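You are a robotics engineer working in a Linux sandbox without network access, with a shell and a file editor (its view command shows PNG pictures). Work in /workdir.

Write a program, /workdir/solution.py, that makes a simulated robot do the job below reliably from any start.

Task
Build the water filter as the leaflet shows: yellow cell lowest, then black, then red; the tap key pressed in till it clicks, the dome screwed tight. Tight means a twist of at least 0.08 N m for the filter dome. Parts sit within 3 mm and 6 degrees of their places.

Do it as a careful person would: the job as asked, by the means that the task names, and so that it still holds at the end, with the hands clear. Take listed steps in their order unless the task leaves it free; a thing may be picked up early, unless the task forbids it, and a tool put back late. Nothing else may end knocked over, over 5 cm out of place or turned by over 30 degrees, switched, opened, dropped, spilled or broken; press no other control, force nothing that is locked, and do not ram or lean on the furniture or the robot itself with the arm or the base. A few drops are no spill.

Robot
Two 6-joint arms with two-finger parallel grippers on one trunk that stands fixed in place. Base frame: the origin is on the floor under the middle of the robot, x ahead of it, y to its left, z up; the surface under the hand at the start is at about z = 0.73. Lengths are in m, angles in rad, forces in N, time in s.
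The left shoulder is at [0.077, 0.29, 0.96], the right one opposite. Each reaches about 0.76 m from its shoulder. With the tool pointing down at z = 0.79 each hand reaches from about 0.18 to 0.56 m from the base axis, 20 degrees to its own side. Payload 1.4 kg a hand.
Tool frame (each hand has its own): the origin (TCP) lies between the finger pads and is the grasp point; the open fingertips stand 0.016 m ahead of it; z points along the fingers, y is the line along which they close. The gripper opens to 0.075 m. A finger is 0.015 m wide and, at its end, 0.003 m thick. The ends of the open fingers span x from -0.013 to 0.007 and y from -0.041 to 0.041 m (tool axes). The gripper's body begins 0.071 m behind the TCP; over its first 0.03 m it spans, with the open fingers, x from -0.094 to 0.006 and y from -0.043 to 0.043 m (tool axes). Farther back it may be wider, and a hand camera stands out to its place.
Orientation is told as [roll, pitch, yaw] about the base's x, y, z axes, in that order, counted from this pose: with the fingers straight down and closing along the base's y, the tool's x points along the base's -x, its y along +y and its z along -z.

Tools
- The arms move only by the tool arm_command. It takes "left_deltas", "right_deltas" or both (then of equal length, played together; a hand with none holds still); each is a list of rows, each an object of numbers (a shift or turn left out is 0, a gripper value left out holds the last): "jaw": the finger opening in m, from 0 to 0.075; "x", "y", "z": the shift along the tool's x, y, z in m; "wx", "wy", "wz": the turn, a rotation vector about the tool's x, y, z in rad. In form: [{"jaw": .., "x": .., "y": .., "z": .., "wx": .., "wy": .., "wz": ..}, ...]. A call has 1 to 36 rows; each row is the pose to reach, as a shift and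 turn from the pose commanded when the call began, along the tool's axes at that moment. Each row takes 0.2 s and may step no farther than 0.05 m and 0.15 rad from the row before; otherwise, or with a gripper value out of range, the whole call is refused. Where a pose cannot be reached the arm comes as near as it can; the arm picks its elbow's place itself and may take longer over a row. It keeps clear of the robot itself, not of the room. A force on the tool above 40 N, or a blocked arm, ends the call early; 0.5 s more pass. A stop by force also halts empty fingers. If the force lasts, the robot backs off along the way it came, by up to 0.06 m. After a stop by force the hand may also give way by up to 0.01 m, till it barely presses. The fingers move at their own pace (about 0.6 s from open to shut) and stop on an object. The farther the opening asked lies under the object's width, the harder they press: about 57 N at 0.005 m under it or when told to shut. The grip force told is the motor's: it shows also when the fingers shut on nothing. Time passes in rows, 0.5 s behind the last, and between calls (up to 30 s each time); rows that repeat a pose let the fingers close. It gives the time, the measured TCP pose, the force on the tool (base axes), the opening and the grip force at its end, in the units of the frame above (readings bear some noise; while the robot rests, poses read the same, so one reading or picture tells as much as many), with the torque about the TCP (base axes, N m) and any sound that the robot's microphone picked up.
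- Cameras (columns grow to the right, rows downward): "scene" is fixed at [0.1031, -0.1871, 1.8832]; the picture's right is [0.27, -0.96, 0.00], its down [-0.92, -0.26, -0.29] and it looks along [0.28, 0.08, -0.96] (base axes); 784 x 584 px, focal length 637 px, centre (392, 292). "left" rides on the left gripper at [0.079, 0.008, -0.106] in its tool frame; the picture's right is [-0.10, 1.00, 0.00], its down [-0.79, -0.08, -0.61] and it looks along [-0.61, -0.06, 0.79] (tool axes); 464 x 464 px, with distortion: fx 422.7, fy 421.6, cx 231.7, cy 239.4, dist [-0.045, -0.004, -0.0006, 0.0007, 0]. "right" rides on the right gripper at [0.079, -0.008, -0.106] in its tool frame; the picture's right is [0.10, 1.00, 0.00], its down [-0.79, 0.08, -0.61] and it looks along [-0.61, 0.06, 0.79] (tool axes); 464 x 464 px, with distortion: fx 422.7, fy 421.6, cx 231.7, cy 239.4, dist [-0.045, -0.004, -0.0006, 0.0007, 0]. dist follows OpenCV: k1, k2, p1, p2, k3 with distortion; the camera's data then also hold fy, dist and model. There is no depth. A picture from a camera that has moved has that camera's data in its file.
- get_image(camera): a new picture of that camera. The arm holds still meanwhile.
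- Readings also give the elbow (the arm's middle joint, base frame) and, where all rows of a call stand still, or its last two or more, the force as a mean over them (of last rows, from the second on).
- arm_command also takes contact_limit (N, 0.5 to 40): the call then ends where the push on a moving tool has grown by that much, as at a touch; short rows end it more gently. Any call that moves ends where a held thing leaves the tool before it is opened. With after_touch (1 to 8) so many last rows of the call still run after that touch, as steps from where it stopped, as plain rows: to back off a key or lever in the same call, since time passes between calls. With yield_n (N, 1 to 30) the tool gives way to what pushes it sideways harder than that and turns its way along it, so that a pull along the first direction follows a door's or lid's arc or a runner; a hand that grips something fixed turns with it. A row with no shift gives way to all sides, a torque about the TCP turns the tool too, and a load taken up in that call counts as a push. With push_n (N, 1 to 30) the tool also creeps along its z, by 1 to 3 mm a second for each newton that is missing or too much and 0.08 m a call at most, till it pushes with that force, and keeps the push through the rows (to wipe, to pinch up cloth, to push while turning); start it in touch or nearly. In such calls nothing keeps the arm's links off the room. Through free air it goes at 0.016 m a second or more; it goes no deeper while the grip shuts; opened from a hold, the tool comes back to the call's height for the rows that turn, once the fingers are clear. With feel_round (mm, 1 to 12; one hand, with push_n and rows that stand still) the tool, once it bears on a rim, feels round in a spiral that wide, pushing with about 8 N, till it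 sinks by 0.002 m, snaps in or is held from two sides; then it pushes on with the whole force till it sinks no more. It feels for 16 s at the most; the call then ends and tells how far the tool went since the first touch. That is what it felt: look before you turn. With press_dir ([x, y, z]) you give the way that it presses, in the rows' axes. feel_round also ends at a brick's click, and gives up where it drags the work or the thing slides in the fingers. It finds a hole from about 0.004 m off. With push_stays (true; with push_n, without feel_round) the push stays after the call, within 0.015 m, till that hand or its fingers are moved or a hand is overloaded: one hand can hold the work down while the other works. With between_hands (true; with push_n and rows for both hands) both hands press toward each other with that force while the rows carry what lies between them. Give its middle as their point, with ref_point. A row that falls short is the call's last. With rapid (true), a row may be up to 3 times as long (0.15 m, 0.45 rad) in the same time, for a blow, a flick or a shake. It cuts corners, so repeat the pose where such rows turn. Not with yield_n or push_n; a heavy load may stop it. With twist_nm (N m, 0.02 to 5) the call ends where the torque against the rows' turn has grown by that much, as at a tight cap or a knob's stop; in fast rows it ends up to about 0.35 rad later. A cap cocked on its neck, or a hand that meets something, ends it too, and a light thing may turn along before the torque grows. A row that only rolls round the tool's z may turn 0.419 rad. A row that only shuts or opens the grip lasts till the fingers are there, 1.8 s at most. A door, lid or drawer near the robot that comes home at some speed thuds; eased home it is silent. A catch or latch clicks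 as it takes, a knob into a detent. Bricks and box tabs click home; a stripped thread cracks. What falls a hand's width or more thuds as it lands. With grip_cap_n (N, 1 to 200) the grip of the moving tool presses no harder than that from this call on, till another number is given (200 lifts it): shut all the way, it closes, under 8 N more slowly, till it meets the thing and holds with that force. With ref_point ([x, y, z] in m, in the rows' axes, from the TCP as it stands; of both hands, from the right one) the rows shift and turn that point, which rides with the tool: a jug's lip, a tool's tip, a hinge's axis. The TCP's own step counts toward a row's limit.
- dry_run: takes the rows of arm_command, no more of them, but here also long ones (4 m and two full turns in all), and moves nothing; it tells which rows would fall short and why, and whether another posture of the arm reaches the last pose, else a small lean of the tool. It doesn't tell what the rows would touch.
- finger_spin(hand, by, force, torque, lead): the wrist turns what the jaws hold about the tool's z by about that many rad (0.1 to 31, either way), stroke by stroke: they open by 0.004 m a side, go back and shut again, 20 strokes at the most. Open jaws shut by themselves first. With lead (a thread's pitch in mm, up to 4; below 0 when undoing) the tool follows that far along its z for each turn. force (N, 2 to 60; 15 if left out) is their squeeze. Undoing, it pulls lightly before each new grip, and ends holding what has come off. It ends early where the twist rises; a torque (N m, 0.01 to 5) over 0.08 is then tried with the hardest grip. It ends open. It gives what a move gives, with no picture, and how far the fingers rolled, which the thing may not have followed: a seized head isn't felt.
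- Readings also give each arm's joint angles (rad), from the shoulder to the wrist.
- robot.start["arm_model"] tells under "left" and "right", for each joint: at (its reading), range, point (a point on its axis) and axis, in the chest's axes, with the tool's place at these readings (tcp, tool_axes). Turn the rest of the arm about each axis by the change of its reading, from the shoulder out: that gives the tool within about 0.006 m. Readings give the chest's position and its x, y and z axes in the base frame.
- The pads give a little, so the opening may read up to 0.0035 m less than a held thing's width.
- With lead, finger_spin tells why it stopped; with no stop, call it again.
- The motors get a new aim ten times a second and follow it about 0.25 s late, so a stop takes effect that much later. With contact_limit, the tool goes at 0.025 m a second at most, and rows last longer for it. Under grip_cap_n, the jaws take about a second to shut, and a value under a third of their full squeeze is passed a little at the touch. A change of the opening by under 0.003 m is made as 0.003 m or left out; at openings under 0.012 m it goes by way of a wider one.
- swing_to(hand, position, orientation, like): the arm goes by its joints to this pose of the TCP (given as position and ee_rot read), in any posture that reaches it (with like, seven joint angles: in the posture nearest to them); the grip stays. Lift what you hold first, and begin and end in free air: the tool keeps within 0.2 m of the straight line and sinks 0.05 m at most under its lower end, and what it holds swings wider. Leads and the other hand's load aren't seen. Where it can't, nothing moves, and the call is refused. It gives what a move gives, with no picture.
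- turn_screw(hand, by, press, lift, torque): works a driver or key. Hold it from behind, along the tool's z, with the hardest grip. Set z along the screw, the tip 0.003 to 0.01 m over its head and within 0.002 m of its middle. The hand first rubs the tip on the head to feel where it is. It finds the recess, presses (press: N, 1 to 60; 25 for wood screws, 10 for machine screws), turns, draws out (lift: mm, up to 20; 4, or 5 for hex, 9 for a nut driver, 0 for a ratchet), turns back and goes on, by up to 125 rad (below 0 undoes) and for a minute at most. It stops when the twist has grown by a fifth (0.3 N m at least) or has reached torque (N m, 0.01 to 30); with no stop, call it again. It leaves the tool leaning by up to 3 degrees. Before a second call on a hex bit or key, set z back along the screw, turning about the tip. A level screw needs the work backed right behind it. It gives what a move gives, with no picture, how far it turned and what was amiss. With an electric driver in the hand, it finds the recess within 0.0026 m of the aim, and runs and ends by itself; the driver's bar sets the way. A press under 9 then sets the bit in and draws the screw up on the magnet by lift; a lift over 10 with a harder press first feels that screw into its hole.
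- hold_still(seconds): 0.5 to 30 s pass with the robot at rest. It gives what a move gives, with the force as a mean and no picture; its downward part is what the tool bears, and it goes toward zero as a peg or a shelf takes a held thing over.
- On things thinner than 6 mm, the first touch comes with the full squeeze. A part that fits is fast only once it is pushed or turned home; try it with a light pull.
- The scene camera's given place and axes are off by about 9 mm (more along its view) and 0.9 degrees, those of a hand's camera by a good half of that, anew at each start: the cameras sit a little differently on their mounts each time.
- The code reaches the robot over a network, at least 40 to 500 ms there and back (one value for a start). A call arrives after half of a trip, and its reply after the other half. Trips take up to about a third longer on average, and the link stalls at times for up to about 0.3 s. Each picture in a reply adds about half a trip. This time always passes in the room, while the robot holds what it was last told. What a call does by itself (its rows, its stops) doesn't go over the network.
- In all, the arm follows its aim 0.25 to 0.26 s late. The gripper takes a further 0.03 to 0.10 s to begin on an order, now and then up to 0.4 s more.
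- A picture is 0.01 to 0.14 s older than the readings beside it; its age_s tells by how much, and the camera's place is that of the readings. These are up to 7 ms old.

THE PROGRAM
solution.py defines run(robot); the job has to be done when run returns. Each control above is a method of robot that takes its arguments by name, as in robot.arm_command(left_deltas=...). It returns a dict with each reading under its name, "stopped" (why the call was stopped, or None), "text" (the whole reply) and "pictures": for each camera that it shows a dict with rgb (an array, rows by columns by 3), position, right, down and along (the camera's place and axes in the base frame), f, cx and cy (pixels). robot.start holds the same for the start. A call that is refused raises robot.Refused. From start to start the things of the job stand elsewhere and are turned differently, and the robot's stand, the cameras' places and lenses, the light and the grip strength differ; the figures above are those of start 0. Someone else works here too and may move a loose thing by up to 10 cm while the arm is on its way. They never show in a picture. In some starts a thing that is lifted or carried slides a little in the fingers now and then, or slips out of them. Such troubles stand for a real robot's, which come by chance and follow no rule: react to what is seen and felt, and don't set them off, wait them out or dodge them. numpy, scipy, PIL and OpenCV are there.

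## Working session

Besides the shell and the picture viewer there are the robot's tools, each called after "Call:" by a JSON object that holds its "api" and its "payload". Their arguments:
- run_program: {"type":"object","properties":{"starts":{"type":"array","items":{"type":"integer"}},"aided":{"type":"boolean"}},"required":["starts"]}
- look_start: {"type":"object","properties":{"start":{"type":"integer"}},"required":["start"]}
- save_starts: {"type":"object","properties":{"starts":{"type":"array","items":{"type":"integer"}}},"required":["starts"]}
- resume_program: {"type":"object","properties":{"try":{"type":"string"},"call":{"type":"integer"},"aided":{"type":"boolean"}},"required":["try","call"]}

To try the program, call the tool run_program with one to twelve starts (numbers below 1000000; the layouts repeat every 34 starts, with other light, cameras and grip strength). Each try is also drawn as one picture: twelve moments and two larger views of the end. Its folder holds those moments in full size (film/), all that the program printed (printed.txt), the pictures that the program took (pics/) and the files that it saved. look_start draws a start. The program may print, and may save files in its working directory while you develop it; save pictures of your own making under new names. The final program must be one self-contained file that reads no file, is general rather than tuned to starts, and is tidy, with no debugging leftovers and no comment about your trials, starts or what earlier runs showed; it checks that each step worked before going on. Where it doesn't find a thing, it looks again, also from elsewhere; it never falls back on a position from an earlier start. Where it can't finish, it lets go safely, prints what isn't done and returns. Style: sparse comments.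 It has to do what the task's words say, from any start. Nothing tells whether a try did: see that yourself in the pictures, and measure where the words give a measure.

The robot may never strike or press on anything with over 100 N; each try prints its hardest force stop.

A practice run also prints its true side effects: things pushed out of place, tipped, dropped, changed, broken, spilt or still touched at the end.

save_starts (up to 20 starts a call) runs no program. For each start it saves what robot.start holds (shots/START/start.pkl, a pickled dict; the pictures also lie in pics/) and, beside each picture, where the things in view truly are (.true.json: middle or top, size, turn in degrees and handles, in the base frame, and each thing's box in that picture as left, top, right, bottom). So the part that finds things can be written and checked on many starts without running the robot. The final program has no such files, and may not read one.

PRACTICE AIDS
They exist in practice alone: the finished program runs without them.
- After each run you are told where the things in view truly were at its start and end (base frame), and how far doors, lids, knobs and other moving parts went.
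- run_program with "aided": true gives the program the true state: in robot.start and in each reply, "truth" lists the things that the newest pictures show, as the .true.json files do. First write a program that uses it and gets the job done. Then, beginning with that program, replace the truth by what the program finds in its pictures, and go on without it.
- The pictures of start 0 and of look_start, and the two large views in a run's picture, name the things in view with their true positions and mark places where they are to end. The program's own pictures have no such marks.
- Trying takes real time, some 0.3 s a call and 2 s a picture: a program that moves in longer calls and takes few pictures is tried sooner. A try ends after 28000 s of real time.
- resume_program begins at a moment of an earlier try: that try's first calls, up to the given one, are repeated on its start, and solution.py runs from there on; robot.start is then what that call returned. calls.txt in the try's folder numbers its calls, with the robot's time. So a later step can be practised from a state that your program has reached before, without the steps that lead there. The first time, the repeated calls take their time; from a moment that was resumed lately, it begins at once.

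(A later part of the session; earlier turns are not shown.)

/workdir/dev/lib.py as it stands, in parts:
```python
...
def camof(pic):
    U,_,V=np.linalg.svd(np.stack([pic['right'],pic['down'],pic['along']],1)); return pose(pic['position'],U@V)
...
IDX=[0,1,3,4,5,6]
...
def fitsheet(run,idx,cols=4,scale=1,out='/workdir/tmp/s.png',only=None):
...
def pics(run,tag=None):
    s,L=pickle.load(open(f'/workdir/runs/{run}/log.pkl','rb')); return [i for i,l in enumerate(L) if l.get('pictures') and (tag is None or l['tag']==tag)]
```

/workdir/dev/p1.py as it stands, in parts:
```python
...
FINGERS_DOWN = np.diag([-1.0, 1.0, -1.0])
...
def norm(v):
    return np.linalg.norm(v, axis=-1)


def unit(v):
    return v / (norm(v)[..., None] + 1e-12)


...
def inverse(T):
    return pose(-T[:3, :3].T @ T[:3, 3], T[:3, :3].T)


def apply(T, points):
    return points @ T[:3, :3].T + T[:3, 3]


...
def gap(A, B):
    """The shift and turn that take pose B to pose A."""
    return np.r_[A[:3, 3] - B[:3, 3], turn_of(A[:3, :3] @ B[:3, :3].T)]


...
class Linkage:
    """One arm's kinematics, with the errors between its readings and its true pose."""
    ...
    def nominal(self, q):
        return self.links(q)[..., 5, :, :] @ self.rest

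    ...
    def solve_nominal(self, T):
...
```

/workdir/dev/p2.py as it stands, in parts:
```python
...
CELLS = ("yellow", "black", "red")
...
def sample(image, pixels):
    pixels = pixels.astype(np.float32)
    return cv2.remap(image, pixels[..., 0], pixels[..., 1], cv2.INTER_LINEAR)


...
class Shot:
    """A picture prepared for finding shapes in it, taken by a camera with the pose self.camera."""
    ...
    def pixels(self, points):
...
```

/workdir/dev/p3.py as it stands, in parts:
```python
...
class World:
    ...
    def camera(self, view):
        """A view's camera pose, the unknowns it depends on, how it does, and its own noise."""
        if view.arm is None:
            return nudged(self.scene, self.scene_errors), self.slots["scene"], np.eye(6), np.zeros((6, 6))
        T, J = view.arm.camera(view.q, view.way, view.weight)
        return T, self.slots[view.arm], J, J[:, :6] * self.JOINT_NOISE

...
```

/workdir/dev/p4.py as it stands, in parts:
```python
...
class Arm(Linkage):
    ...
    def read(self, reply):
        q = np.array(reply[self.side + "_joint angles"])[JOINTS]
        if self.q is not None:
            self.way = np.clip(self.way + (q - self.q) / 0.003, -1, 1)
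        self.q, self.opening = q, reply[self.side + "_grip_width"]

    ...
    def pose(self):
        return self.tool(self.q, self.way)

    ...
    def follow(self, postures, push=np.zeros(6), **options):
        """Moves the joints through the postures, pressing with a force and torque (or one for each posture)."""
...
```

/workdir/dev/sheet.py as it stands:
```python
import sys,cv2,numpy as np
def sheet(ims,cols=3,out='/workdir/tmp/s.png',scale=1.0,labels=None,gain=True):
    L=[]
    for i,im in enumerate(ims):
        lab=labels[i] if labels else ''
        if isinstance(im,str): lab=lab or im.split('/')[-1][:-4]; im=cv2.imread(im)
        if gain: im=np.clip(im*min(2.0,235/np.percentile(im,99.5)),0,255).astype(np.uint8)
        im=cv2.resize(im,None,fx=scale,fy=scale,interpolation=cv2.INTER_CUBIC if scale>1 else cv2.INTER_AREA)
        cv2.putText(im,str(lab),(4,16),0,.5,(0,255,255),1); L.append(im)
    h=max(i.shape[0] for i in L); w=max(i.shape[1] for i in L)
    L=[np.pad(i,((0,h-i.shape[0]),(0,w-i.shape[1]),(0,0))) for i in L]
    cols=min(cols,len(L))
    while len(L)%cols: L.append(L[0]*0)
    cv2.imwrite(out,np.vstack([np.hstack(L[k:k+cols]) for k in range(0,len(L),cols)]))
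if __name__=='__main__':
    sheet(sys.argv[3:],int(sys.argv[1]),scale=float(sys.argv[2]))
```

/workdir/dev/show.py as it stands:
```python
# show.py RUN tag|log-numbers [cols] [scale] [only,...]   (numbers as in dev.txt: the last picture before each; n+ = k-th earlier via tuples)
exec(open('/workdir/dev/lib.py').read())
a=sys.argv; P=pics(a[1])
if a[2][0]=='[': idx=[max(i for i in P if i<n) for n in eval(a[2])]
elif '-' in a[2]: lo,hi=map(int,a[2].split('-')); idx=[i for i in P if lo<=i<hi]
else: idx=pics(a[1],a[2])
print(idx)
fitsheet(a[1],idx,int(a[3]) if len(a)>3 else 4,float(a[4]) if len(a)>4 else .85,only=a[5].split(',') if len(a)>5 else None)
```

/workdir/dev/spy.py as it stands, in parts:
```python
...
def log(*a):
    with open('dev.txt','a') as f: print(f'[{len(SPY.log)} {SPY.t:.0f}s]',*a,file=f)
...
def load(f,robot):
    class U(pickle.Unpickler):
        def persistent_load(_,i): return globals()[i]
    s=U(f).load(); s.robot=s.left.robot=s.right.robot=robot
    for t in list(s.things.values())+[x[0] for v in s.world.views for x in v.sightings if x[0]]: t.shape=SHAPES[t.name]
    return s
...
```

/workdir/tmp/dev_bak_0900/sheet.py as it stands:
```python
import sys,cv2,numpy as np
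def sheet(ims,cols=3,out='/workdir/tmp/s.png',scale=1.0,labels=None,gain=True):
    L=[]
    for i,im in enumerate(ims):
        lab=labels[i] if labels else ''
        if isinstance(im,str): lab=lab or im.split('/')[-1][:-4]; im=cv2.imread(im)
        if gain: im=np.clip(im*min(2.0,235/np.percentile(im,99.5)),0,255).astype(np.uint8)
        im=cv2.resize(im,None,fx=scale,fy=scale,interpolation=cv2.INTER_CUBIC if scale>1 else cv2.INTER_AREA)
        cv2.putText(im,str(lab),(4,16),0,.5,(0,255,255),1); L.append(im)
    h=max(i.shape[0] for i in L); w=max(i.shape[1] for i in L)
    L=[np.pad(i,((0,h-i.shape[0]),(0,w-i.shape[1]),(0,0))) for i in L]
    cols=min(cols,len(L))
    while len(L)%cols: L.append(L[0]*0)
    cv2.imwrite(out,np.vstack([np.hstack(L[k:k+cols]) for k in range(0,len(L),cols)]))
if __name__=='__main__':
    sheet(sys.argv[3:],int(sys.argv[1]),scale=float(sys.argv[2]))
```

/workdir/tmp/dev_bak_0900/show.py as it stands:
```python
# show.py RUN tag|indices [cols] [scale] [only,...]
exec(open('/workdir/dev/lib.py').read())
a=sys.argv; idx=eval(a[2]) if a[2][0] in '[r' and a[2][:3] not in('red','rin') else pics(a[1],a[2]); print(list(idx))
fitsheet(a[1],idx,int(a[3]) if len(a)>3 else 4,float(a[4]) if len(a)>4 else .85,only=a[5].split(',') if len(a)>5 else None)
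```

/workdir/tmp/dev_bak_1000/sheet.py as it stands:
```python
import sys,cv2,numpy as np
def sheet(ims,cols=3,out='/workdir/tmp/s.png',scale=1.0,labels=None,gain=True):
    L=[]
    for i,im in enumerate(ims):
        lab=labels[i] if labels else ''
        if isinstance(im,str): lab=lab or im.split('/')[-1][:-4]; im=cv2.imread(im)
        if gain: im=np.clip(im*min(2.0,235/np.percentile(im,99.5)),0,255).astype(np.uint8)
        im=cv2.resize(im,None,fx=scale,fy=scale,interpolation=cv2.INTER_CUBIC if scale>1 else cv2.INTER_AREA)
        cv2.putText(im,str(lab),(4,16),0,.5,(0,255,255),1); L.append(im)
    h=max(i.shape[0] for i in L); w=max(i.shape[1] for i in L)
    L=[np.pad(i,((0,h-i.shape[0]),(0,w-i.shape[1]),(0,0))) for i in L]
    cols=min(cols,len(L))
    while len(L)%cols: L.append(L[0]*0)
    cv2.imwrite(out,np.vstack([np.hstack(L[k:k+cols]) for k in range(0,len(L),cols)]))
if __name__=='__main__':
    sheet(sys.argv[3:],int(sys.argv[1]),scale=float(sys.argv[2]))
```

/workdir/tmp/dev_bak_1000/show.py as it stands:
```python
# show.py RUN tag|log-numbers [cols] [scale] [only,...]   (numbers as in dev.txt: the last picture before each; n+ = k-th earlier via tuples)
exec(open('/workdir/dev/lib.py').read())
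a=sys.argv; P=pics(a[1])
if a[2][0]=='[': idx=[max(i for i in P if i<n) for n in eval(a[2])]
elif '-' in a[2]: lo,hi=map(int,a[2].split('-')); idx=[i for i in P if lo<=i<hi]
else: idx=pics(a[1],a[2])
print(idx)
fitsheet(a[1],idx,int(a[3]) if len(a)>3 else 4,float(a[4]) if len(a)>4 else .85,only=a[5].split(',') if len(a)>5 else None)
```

```bash
cd /workdir; for s in 0 4 9 18; do echo "--- $s"; sed -n '/== deck/,/does not sit/p' runs/013_start$s/dev.txt | grep -v "pick \|gauge [12]  " | cut -c1-140; done; cat > tmp/a6.py <<'E'
exec(open('/workdir/dev/lib.py').read()); import re
ims=[]
for r,n in (('013_start0','black'),('013_start18','yellow'),('013_start9','black')):
    k=[int(l[1:].split()[0]) for l in open(f'runs/{r}/dev.txt') if f'check {n}' in l][0]; P=[i for i in pics(r) if i<k][-3:]
    if n=='black': k=[int(l[1:].split()[0]) for l in open(f'runs/{r}/dev.txt') if f'check yellow' in l][0]; P+=[i for i in pics(r) if i<k][-1:]
    fitsheet(r,P,4,.75,only=[n]); ims.append(cv2.imread('tmp/s.png'))
cv2.imwrite('tmp/s.png',np.vstack(ims))
E
python tmp/a6.py
```

```text
--- 0
[98 191s] == deck
[109 213s]  inspect deck [0.453 0.195 0.755] True ('tilt 0', array([-24.2, 196.5, -49.2])) ([-25, 196, -49], 0, -91.0)
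[116 221s]   gauge 0  [  0.2  -0.1   0.2  -1.6 -14.9  -0. ]
[128 242s]  enter lean 0 depth 8.0 short -0.8 [ 0.1 -1.  -0.9  2.7]
[131 245s]  check deck True [ 0.2 -0.3 -0.5 -0.1  1.9] true ([0, -1, 68], 0, -106.0)
[131 245s] == sleeve
[149 280s]  enter lean 0 depth 52.3 short -1.3 [ -2.6  -2.3 -12.6  13.3]
[152 283s]  check sleeve True [0.  0.2 0.3 4.6 1. ] true ([0, -1, 62], 0, 20.0)
[152 283s] == yellow
[167 309s]  enter lean 0 depth 7.6 short -0.9 [-2.5 -0.8 -4.  11.2]
[172 316s]  check yellow True [ 0.7  0.4 40.2 -0.   0. ] true ([0, -2, 44], 0, -158.0)
[172 316s] == black
[190 348s]  enter lean 0 depth 4.8 short -1.1 [-2.9 -2.  -4.8 14.2]
[197 356s]  check black False [-0.3 -1.7 24.5 14.8  8.6] true ([-1, -2, 64], 0, 178.0)
[197 356s]   FAIL in fit : the black does not sit right @ ['fit:1806']
--- 4
[118 227s] == deck
[125 239s]    [stop] stopped in row 3 (left hand): the held thing left the tool; the commanded pose is now the measured one
[135 256s]  inspect deck [0.393 0.283 0.755] True ('tilt 0', array([-130.9,  231.4,  -49.2])) ([-131, 231, -49], 0, -35.0)
[154 288s]  enter lean 0 depth 8.0 short -1.5 [0.  0.6 4.2 9.4]
[157 291s]  check deck True [ 1.6  1.7 -0.8 -2.   3.2] true ([1, 0, 68], 0, -66.0)
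[157 291s] == sleeve
[177 328s]  enter lean 0 depth 52.3 short -0.6 [-1.3  1.4  6.8  2.3]
[180 331s]  check sleeve True [-0.7 -0.1  0.6  1.8 -1.1] true ([0, -1, 62], 0, -78.0)
[180 331s] == yellow
[200 369s]  enter lean 0 depth 6.6 short -2.7 [ -3.   -2.2 -18.   15.5]
[206 380s]  check yellow True [ 1.8  1.  40.2 -0.   0. ] true ([-2, 1, 44], 0, 127.0)
[206 380s] == black
[222 410s]  enter lean 0 depth 6.7 short 0.2 [-2.1  0.2  1.2  4.1]
[229 419s]  check black False [-1.9  0.1 22.4  2.9  5.3] true ([-1, 0, 64], 0, -99.0)
[229 419s]   FAIL in fit : the black does not sit right @ ['fit:1806']
--- 9
[108 228s] == deck
[127 264s]  enter lean 0 depth 8.0 short -0.4 [ 0.  -0.2 -0.5  4.1]
[130 266s]  check deck True [ 0.4 -0.  -0.2 -1.6  3.2] true ([0, -1, 68], 0, 7.0)
[130 266s] == sleeve
[147 304s]  enter lean 0 depth 52.3 short -0.9 [-2.6  2.4  8.3 12.7]
[150 307s]  check sleeve True [-0.6  0.2  0.7  1.2  3. ] true ([-1, 0, 62], 0, 174.0)
[150 307s] == yellow
[167 340s]  enter lean 0 depth 9.1 short -1.8 [-2.3  0.2  5.5 15.1]
[173 353s]  check yellow True [-0.8 -0.5 40.2 -0.  -0. ] true ([1, 1, 44], 0, -50.0)
[173 353s] == black
[184 381s]  inspect black [ 0.576 -0.131  0.752] True ('tilt 0', array([ 100.1, -131.8,  -52.5])) ([100, -131, -52], 0, 73.0)
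[193 402s]  inspect black [ 0.576 -0.131  0.752] True ('tilt 0', array([  98.9, -131.9,  -52.4])) ([100, -131, -52], 0, 73.0)
[202 420s]  inspect black [ 0.576 -0.131  0.752] True ('tilt 0', array([  99. , -132. ,  -52.4])) ([100, -131, -52], 0, 73.0)
[213 444s]  inspect black [ 0.576 -0.131  0.752] True ('tilt 0', array([  98.8, -132. ,  -52.4])) ([100, -131, -52], 0, 73.0)
[224 469s]  inspect black [ 0.575 -0.132  0.752] True ('tilt 0', array([  98.8, -132.1,  -52.4])) ([100, -131, -52], 0, 73.0)
[234 486s]    [stop] stopped in row 5 (right hand): the held thing left the tool; the commanded pose is now the measured one
[234 486s]   FAIL in fit : the black slipped out of the fingers @ ['fit:1802', 'insert:1727', 'travel:1188', '_follow:1892']
[244 506s]  inspect black [ 0.55  -0.105  0.752] True ('tilt 0', array([  73.9, -104.9,  -52.3])) ([75, -104, -52], 0, 71.0)
[260 536s]  enter lean 0 depth -0.3 short -2.1 [-0.8 -0.6  2.5  1.1]
[268 554s]  check black False [ -0.1   1.5  22.8 -14.    6.5] true ([1, 1, 64], 0, -48.0)
[268 554s]   FAIL in fit : the black does not sit right @ ['fit:1806']
--- 18
[100 216s] == deck
[109 229s]   gauge 0  [ -0.2  -0.1   0.4  -2.6 -13.2   0.8]
[121 253s]  enter lean 0 depth 8.0 short -1.7 [-0.5  0.7  6.6  9.3]
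[124 256s]  check deck True [-0.   0.6 -0.1 -1.5  0.8] true ([-1, 0, 68], 0, -37.0)
[124 256s] == sleeve
[143 294s]  enter lean 0 depth 52.3 short -0.3 [0.1 0.1 0.2 1.9]
[148 300s]  check sleeve True [ 0.2 -0.5  0.4  2.9  3.5] true ([1, -1, 62], 0, 64.0)
[148 300s] == yellow
[163 328s]  enter lean 0 depth 6.3 short -2.1 [-1.3 -0.   4.5  7.3]
[171 342s]  check yellow False False true ([2, -2, 44], 0, 109.0)
[171 342s]   FAIL in fit : the yellow does not sit right @ ['fit:1806']
```

View /workdir/tmp/s.png

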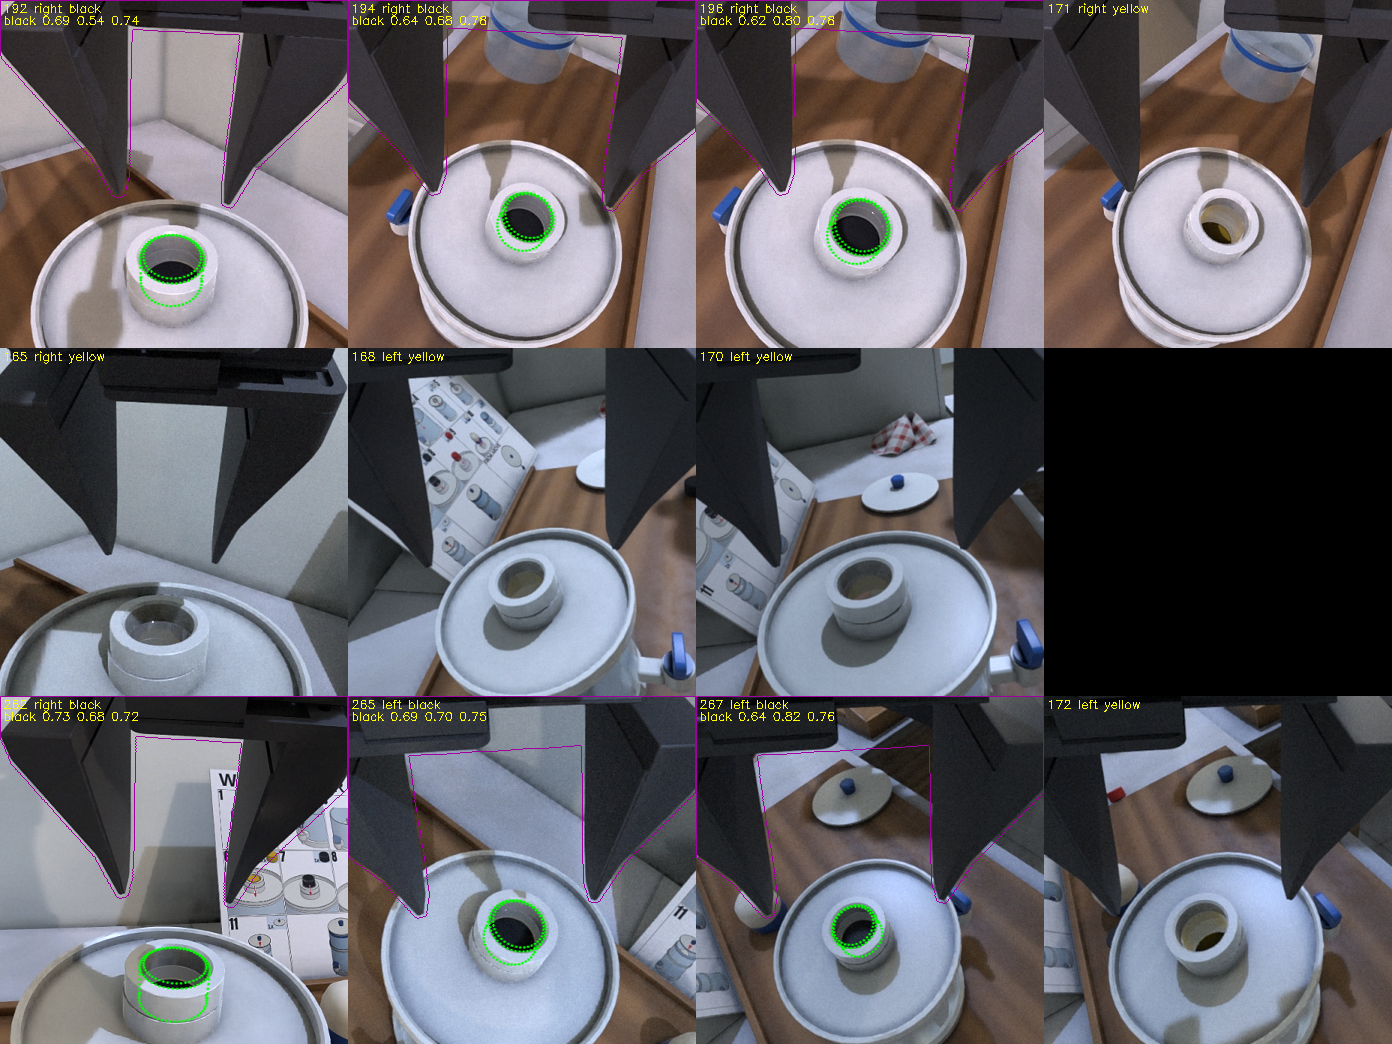

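```bash
cd /workdir; sed -n '/== black/,/does not sit/p' runs/013_start9/dev.txt | cut -c1-120 | grep -v inspect | tail -12; python dev/show.py 013_start9 "[178,187,233,250,252,255]" 6 .55 black
```

```text
[177 364s]   FAIL in pick : the black is not where it was @ ['pick:1463']
[186 384s]   FAIL in pick : the black is not where it was @ ['pick:1463']
[195 405s]   FAIL in pick : the black is not where it was @ ['pick:1463']
[204 425s]   FAIL in pick : the black is not where it was @ ['pick:1463']
[215 450s]   FAIL in pick : the black is not where it was @ ['pick:1463']
[232 483s]  pick black right awk 0.38 w 31.0/31.0 [2.7 2.9 6.3]
[234 486s]    [stop] stopped in row 5 (right hand): the held thing left the tool; the commanded pose is now the measured
[234 486s]   FAIL in fit : the black slipped out of the fingers @ ['fit:1802', 'insert:1727', 'travel:1188', '_follow:18
[252 519s]  pick black right awk 0.62 w 31.5/31.5 [-5.9 -5.3 -4.2]
[260 536s]  enter lean 0 depth -0.3 short -2.1 [-0.8 -0.6  2.5  1.1]
[268 554s]  check black False [ -0.1   1.5  22.8 -14.    6.5] true ([1, 1, 64], 0, -48.0)
[268 554s]   FAIL in fit : the black does not sit right @ ['fit:1806']
[176, 185, 232, 245, 245, 254]
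```

View /workdir/tmp/s.png

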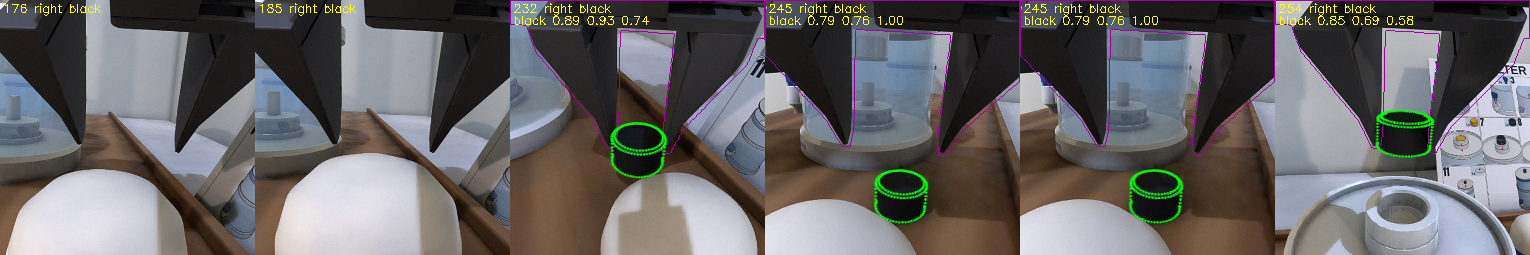

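```bash
cd /workdir; cat > tmp/q2.py <<'E'
exec(open('/workdir/dev/lib.py').read())
F=pickle.load(open(f'runs/{sys.argv[1]}/follow.pkl','rb')); s,L=pickle.load(open(f'runs/{sys.argv[1]}/log.pkl','rb')); lo,hi=map(int,sys.argv[2].split('-'))
for f in F:
    if lo<=f['i']<hi:
        K=Linkage(f['side']); print(f['i'],f['side'][0],len(f['P']),'move',(gap(K.nominal(f['P'][-1]),K.nominal(f['q0']))[:3]*1e3).round(1),'miss',(gap(K.nominal(f['q']),K.nominal(f['P'][-1]))[:3]*1e3).round(1),'dq',((f['q']-f['P'][-1])*1e3).round(),f['drive'],f['q'].round(2),L[f['i']][f['side']+'_wrist_force'])
E
python tmp/q2.py 013_start9 243-254; python tmp/q2.py 013_start9 225-232
```

```text
244 r 4 move [ -1.5  43.3 -30.4] miss [-2.6 -1.6 -2.9] dq [-2. 10. -9. 16. -1. -2.] [-1.  1. -1.  1. -1. -1.] [ 0.26  1.24  0.6   1.29  0.98 -1.56] [1.4, 0.8, -0.5]
246 r 5 move [  3.1   2.3 -35.9] miss [0.2 3.5 0.3] dq [ 4. -2.  4. -8. -6. -6.] [ 1.  1.  1. -1. -1. -1.] [ 0.27  1.26  0.7   1.14  0.97 -1.57] [3.0, -0.5, 0.0]
247 r 5 move [-0.6 -4.8 -0.5] miss [-1.4 -1.1 -2.8] dq [ -1.  -6.  22. -15.   3.   4.] [-1.  1.  1. -1.  1.  1.] [ 0.26  1.25  0.72  1.13  0.98 -1.56] [3.1, 0.7, -1.2]
248 r 6 move [2.9 1.8 4.7] miss [ 3.  -0.5  4.7] dq [-3. -8. -2. -1. -2. -7.] [-1.  1.  1. -1. -1. -1.] [ 0.26  1.26  0.67  1.17  0.97 -1.57] [-0.4, -0.1, 1.7]
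249 r 4 move [-5.1  0.5 -8.6] miss [-1.3 -1.  -5.8] dq [  1.   1.  19. -18.   7.   6.] [ 1.  1.  1. -1.  1.  1.] [ 0.27  1.26  0.73  1.12  0.98 -1.56] [0.5, -0.8, 3.6]
251 r 3 move [ 1.3  1.5 35.4] miss [-3.   0.3 -4.3] dq [ 1.  3. 12. -2. -2. -6.] [ 1. -1. -1.  1. -1. -1.] [ 0.27  1.23  0.67  1.23  0.97 -1.57] [0.8, 0.4, -0.8]
253 r 22 move [-79.4 117.8 172.8] miss [1.4 1.9 2.6] dq [ 0.  1. -9. -2. -3. -1.] [ 1.  1. -1. -1.  1.  1.] [0.76 0.7  1.   1.01 2.12 0.94] [-1.4, -1.5, 0.1]
226 r 6 move [ -2.7  -1.1 -41.1] miss [ 2.3 -1.6  1.7] dq [-2. -4.  2. -5.  4. -8.] [-1.  1.  1. -1.  1. -1.] [ 0.3   1.1   0.97  0.74  1.35 -0.7 ] [1.0, 0.6, 0.4]
227 r 5 move [-3.4  1.8 -2.8] miss [-0.2  1.6 -1.7] dq [  1.   0.   8. -11.  -8.  -2.] [ 1.  1.  1. -1. -1.  1.] [ 0.3   1.1   0.99  0.72  1.34 -0.7 ] [2.6, 1.5, -0.1]
228 r 6 move [ 0.8 -2.3  3.2] miss [-0.6 -2.1 -1.4] dq [ -4.  -8.  22. -18.  -0.   4.] [-1.  1.  1. -1.  1.  1.] [ 0.3   1.09  1.    0.72  1.35 -0.69] [0.4, 1.4, 1.1]
229 r 6 move [1.5 2.9 2.1] miss [1.3 1.1 3.7] dq [  2. -12.  11. -11.   4.   0.] [ 1.  1.  1. -1.  1. -1.] [ 0.3   1.09  0.97  0.74  1.35 -0.7 ] [-2.5, 0.1, 0.2]
231 r 3 move [-1.5 -1.2 27.3] miss [-3.5 -2.  -6.8] dq [ -2.   0.  25. -14.  -2.  -1.] [-1. -1. -1.  1. -1. -1.] [ 0.3   1.07  0.94  0.82  1.35 -0.7 ] [-2.0, 0.3, -0.7]
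```

```bash
cd /workdir; cat > tmp/q3.py <<'E'
exec(open('/workdir/dev/lib.py').read())
R=[]
for p in glob.glob('runs/01[1-3]_*/follow.pkl'):
    for f in pickle.load(open(p,'rb')):
        if f['stop'] or np.abs(f['push']).max()>0 or len(f['P'])<3: continue
        P=np.vstack([f['q0'],f['P']]); R.append((f['q']-P[-1],f['drive'],P[-1]-P[-2],P[-2]-P[-3],P[-3]-P[-4],P[-1],len(P),f['held'] is not None))
print(len(R)); dq,dr,d1,d2,d3,q=[np.array([r[k] for r in R]) for k in range(6)]
for j in range(6):
    print('J',j+1,'sd',(dq[:,j].std()*1e3).round(1),end=' ')
    for lo,hi in ((0,.001),(.001,.003),(.003,.006),(.006,.012),(.012,.025),(.025,.05),(.05,1)):
        o=''
        for s in(1,-1):
            m=(abs(d1[:,j])>=lo)&(abs(d1[:,j])<hi)&(dr[:,j]==s)
            o+='%5.1f±%-3.0f'%(dq[m,j].mean()*1e3,dq[m,j].std()*1e3) if m.sum()>5 else ' '*9
        print('|'+o,end='')
    print()
for j in range(6):
    A=np.c_[np.ones(len(q)),dr[:,j],np.tanh(d1/.03),np.tanh(d2[:,j]/.03),np.tanh(d3[:,j]/.03)]; c=np.linalg.lstsq(A,dq[:,j],rcond=None)[0]; print(j+1,(c*1e3).round(1),((dq[:,j]-A@c).std()*1e3).round(1))
E
python tmp/q3.py
```

```text
2406
J 1 sd 3.6 |  1.8±2   -2.4±2  |  1.1±3   -1.2±4  |  0.6±3   -1.5±5  |  0.9±2   -2.1±5  |  1.3±3   -0.9±4  |  0.9±2   -0.1±4  |                  
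J 2 sd 7.7 |  7.3±6    4.6±5  |  4.1±14   3.1±5  |  0.1±5    3.5±9  | -2.1±6    2.3±6  | -1.8±7    0.4±6  | -0.1±9   -0.6±5  | -3.8±18          
J 3 sd 9.5 |  3.7±4   -4.6±9  |  2.1±7   -0.8±5  | -0.8±6    1.0±7  |  0.1±6    0.2±12 | -1.6±8    3.0±8  | -2.4±8    3.2±8  |           4.6±21 
J 4 sd 10.6 |  5.5±6   -7.0±7  |  5.4±9   -3.9±6  |  2.2±5   -2.5±7  |  4.8±16  -0.7±9  |  3.1±8    3.1±13 |  2.2±6    3.2±8  |  2.9±16          
J 5 sd 6.0 |  3.3±5   -3.2±4  |  2.2±3   -1.9±3  | -0.0±12  -1.5±4  |  0.8±3   -0.9±6  | -0.7±13  -0.6±4  | -1.4±2   -0.2±4  |                  
J 6 sd 4.2 |  2.5±3   -2.0±3  |  2.1±4   -0.8±4  |  2.2±3   -0.8±5  | -0.6±9   -0.5±3  |  0.6±4   -1.1±4  | -0.3±4    0.0±4  |                  
1 [-0.2  1.9 -1.8  0.6  0.8  0.6 -0.5  0.1 -0.4  0.5] 3.2
2 [ 0.4 -1.4  4.1  1.   0.8  1.  -2.3 -0.6  4.2 -4.9] 7.5
3 [ 0.5  1.3  1.4  0.7 -2.6  3.1 -1.2  0.5 -0.9  0.8] 9.2
4 [ 2.4  4.8  0.8 -0.1 -0.8 -4.6  0.4  0.1 -4.2  1.7] 10.4
5 [-0.1  3.1 -1.2 -0.4  0.   0.1  1.5  0.1 -1.3 -3. ] 5.5
6 [ 0.1  2.2 -0.4 -0.5 -0.4 -0.4 -0.5 -0.7  1.  -2.5] 3.9
```

```bash
cd /workdir; cat > tmp/q4.py <<'E'
exec(open('/workdir/dev/lib.py').read())
D=[];M=[]
for p in glob.glob('runs/01[23]_*'):
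    s,L=pickle.load(open(p+'/log.pkl','rb')); C=[l for l in L if l['call']=='arm_command']
    for a,b in zip(C,C[1:]):
        h='left' if 'left_deltas' in a['args'] else 'right'
        if h+'_deltas' not in b['args']: D.append((np.array(b[h+'_joint angles'])-a[h+'_joint angles'])[IDX])
    for f in pickle.load(open(p+'/follow.pkl','rb')):
        if f['stop'] or np.abs(f['push']).max()>0 or len(f['P'])<3: continue
        K=Linkage(f['side']); T=K.nominal(np.vstack([f['q0'],f['P']])); v=np.diff(T[:,:3,3],axis=0)
        if v[-1,2]<-.003 and norm(v[-1,:2])<.003: M.append((f['P'][-1][2],gap(K.nominal(f['q']),T[-1])[:3]*1e3,len(v),v[:,2].max()>.002,f['held'] is not None,v[-1,2]))
D=np.array(D)*1e3; print(len(D),D.std(0).round(2),abs(D).max(0))
for up in (False,True):
  for lo,hi in((0,.8),(.8,1.05),(1.05,1.4),(1.4,1.8),(1.8,3)):
    m=np.array([x[1] for x in M if lo<=x[0]<hi and x[3]==up])
    if len(m): print('retry' if up else 'first',lo,hi,len(m),m.mean(0).round(1),m.std(0).round(1))
E
python tmp/q4.py
```

```text
180 [1.24 1.72 2.5  1.57 0.9  0.69] [ 6. 11. 21. 15.  2.  3.]
first 0 0.8 4 [-0.3  0.8  0.9] [0.4 1.6 1.4]
first 0.8 1.05 16 [ 0.   0.1 -0.1] [1.1 1.4 2.5]
first 1.05 1.4 56 [-0.8  0.   0.1] [1.5 1.1 1.6]
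first 1.4 1.8 49 [-0.2  0.2  1.7] [1.8 1.4 3.2]
first 1.8 3 66 [-0.7 -0.   0.2] [1.1 1.  0.6]
retry 0 0.8 7 [ 0.8 -0.5  0.7] [1.5 0.9 3.5]
retry 0.8 1.05 46 [-0.5 -0.3 -1.5] [1.5 1.6 3.2]
retry 1.05 1.4 45 [-0.   0.2  0.2] [1.5 1.5 2.2]
retry 1.4 1.8 37 [ 0.8 -0.7  2.6] [1.6 1.4 1.6]
retry 1.8 3 7 [0.4 0.5 0.3] [1.  1.2 0.8]
```

```bash
cd /workdir; cat > tmp/q5.py <<'E'
exec(open('/workdir/dev/lib.py').read())
A=[];B=[];W=[]
for p in glob.glob('runs/01[23]_*'):
    s,L=pickle.load(open(p+'/log.pkl','rb'))
    P=lambda o,h:pose(o[h+'_position'],Rotation.from_euler('xyz',o[h+'_ee_rot']).as_matrix()@FINGERS_DOWN)
    for f in pickle.load(open(p+'/follow.pkl','rb')):
        h=f['side']; i=f['i']; K=Linkage(h)
        if f['stop'] or np.abs(f['push']).max()>0 or i+1>=len(L): continue
        if L[i+1]['call']=='get_image' and h in L[i+1]['pictures']:
            mount=inverse(P(s,h))@camof(s['pictures'][h]); q=K.solve_nominal(camof(L[i+1]['pictures'][h])@inverse(mount))
            if q is None: continue
            A.append(f['q']-f['P'][-1]); B.append(q-f['P'][-1]); W.append(gap(K.nominal(q),K.nominal(f['q'])))
A,B,W=np.array(A)*1e3,np.array(B)*1e3,np.array(W)*1e3; print(len(A),'end',A.std(0).round(1),'at picture',B.std(0).round(1),'change',(A-B).std(0).round(1),np.percentile(abs(A-B),95,axis=0).round(1),'tool',W.std(0).round(2),np.percentile(abs(W),95,axis=0).round(1))
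print(L[i]['text'][:900]); print({k:v for k,v in s['pictures']['left'].items() if k!='rgb'})
E
python tmp/q5.py
```

```text
655 end [2.6 5.7 8.2 6.7 3.4 3.1] at picture [ 3.3  6.7 10.1  8.1  3.5  3.5] change [2.  3.8 6.3 4.1 1.7 2. ] [ 4.8  7.9 13.6  9.6  3.7  5. ] tool [0.78 0.73 0.62 1.55 1.83 1.18] [1.5 1.5 1.3 3.2 3.3 2.4]
t: 574.5
left_position: [0.2546, 0.3307, 1.1246]
left_ee_rot: [0.002, -0.63, 0.152]
left_wrist_force: [-0.3, 1.3, 0.7]
left_ft_torque: [-0.01, 0.02, 0.06]
left_grip_width: 0.0627
left_grasp_force: 0.1
left_joint angles: [-0.155, -0.51, 0.0, 1.663, 1.358, 1.571, -0.003]
left_elbow: [-0.0471, 0.2829, 1.1909]
right_position: [0.2913, -0.4876, 1.1049]
right_ee_rot: [-0.004, -0.688, -0.676]
right_wrist_force: [2.2, 0.2, 0.9]
right_ft_torque: [-0.02, 0.02, 0.0]
right_grip_width: 0.0578
right_grasp_force: 0.0
right_joint angles: [-0.681, -0.271, 0.0, 1.658, 1.066, 1.571, -0.003]
right_elbow: [0.0209, -0.2679, 1.2139]
right joints allow a turn about the tool's z of: [2.094, -2.094]
chest position: [0.0001, 0.0001, 0.9599]
chest axes: [[1.0, 0.0, 0.0], [0.0, 1.0, 0.0], [0.0, 0.0, 1.0]]
{'position': array([0.227 , 0.1358, 1.089 ]), 'right': array([0.1026, 0.9947, 0.0027]), 'down': array([ 0.7905, -0.0833,  0.6068]), 'along': array([ 0.6039, -0.0601, -0.7948]), 'f': 422.7, 'cx': 231.7, 'cy': 239.4, 'fy': 421.6, 'dist': array([-0.045 , -0.004 , -0.0006,  0.0007,  0.    ]), 'model': 'radial', 'age_s': 0.029}
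```

```bash
cd /workdir; cat > tmp/q6.py <<'E'
exec(open('/workdir/dev/lib.py').read())
W=[]
for p in glob.glob('runs/01[23]_*'):
    s,L=pickle.load(open(p+'/log.pkl','rb'))
    P=lambda o,h:pose(o[h+'_position'],Rotation.from_euler('xyz',o[h+'_ee_rot']).as_matrix()@FINGERS_DOWN)
    for i in range(1,len(L)-3):
        for h in ('left','right'):
            if L[i]['call']=='arm_command' and h+'_deltas' in L[i]['args'] and L[i+1]['call']=='get_image' and h in L[i+1]['pictures']:
                n=next((l for l in L[i+2:] if l['call']=='arm_command'),None)
                if not n or h+'_deltas' in n['args']: continue
                K=Linkage(h); Q=lambda o:K.nominal(np.array(o[h+'_joint angles'])[IDX])
                mount=inverse(P(s,h))@camof(s['pictures'][h]); T=camof(L[i+1]['pictures'][h])@inverse(mount)
                W.append([gap(T,P(L[i],h)),gap(T,P(n,h)),gap(P(n,h),P(L[i],h)),gap(Q(n),P(n,h)),gap(Q(n),Q(L[i]))])
W=np.array(W)*1e3; print(len(W))
for k,n in enumerate(['pic-end','pic-later','later-end','FK-pos','FK later-end']): print(n,W[:,k].mean(0).round(2),W[:,k].std(0).round(2))
E
python tmp/q6.py
```

```text
7
pic-end [ 0.36  0.48 -0.12 -0.35 -1.16 -0.18] [0.43 0.28 0.51 0.79 1.97 1.09]
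pic-later [ 0.56  0.42  0.21 -0.44 -1.95 -0.51] [0.4  0.31 0.39 0.98 1.46 1.04]
later-end [-0.2   0.06 -0.33  0.09  0.79  0.33] [0.29 0.12 0.49 0.56 1.5  1.19]
FK-pos [-0.05  0.   -0.03 -0.26 -0.43 -0.33] [0.32 0.24 0.39 0.35 1.23 0.56]
FK later-end [-0.16  0.04 -0.3  -0.37  0.61  0.29] [0.22 0.33 0.55 0.79 1.37 0.7 ]
```

```bash
cd /workdir; cat > tmp/q7.py <<'E'
exec(open('/workdir/dev/lib.py').read())
for run in ('013_start0','013_start4','013_start9','013_start18','011_start3','011_start14'):
    s,L=pickle.load(open(f'runs/{run}/log.pkl','rb')); F=pickle.load(open(f'runs/{run}/fits.pkl','rb')); out=[];held=[]
    for i in sorted({f[0] for f in F}):
        if L[i]['tag'] not in CELLS or 'scene' in L[i]['pictures']: continue
        G={f[1]:f for f in F if f[0]==i and f[3]>.55}
        if 'sleeve' not in G: continue
        p=next(iter(L[i]['pictures'].values())); sh=Shot(p,G['sleeve'][6]); T=sh.camera@G['sleeve'][2]; g=np.log(cv2.GaussianBlur(p['rgb'].astype(np.float32),(0,0),1)+3)
        away=unit((T[:3,3]-sh.camera[:3,3])*[1,1,0]); c=apply(T,Z*.065); a=np.linspace(-.8,.8,9); side=np.cross(Z,away); d=np.cos(a)[:,None]*away+np.sin(a)[:,None]*side
        ins,fl=[sample(g,sh.pixels(c+r*d)[None])[0] for r in (.012,.021)]; near=sample(g,sh.pixels(c-.021*d)[None])[0]
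        v=np.median(ins,0)-np.median(near,0); n=L[i]['tag']
        if n in G and norm((sh.camera@G[n][2])[:3,3]-c)<.06 and (sh.camera@G[n][2])[2,3]>c[2]+.005:
            w=np.median(sample(g,sh.pixels(apply(sh.camera@G[n][2],np.array([[x,y,.02] for x in(-.005,0,.005) for y in (-.005,0,.005)])))[None])[0],0)-np.median(near,0); held.append('%s %.1f/%.1f'%(n[0],w[1],w[0]-w[2]))
        else: out.append('%s %.1f/%.1f'%(n[0],v[1],v[0]-v[2]))
    print(run,'clear',' '.join(out[:14]),'\n    held',' '.join(held[:8]))
E
python tmp/q7.py
```

```text
013_start0 clear y -0.5/0.1 y -0.6/0.1 b -1.5/0.0 b -0.6/0.1 b -0.7/0.0 b -0.7/0.0 b -0.7/0.0 b -0.7/0.0 b -0.6/0.0 b -0.6/-0.1 b -0.7/0.1 b -1.0/0.3 b -0.4/-0.0 b -0.7/0.0 
    held y -0.5/1.4 y -0.4/1.5 b -1.8/-0.0
013_start4 clear y -0.6/0.1 y -0.6/-0.0 b -1.0/0.2 b -0.6/0.0 b -1.0/0.0 b -0.9/0.0 b -1.2/0.1 b -0.7/-0.1 b -1.0/0.1 b -0.7/0.1 b -0.6/-0.1 b -1.2/0.1 b -1.2/0.1 b -0.7/-0.1 
    held y -1.1/1.4 b -1.8/0.1 b -1.6/0.2
013_start9 clear y -0.9/0.2 y -1.1/0.2 b 3.4/0.1 b 0.0/0.0 b -1.0/0.1 b -0.7/0.1 b -1.2/0.1 b -1.2/0.1 b -1.2/0.1 b -0.6/0.1 
    held y -1.0/1.1 y -0.9/1.1 b -2.1/0.1 b -1.9/0.2
013_start18 clear y -1.3/0.2 y -1.1/0.1 y -1.0/0.1 y -1.1/0.1 y -1.1/0.1 y -0.1/-0.0 y -0.9/0.1 y -1.1/0.1 y -0.9/0.1 y -0.9/0.1 y -1.1/0.1 y -1.0/0.1 y -0.7/0.0 y -0.8/0.0 
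    held y -1.2/1.5 y -1.1/1.5
011_start3 clear r -1.4/1.4 r -1.5/1.3 
    held y -1.1/1.1 y -1.0/1.1 b -2.5/0.1 b -2.3/0.1 r -1.9/0.9
011_start14 clear r -1.3/1.5 r -1.5/1.4 
    held y -1.0/1.0 y -0.5/0.9 b -2.4/0.0 b -2.4/0.1 r -2.4/1.4
```

```bash
cd /workdir && wc -l dev/*.py
```

```text
   137 dev/base0.py
     4 dev/build.py
    20 dev/e1.py
    25 dev/e2.py
    22 dev/e3.py
     5 dev/ed.py
    20 dev/errm.py
    19 dev/fake.py
   113 dev/geo.py
    60 dev/lib.py
    31 dev/off.py
   227 dev/p1.py
   406 dev/p2.py
   263 dev/p3.py
   253 dev/p4.py
   188 dev/p5.py
   227 dev/p6.py
   287 dev/p7.py
    52 dev/refit.py
    33 dev/rep.py
    16 dev/sheet.py
     8 dev/show.py
    82 dev/spy.py
    21 dev/x1.py
    26 dev/x2.py
    33 dev/x3.py
    84 dev/x4.py
    30 dev/x5.py
    26 dev/x6.py
  2718 total
```

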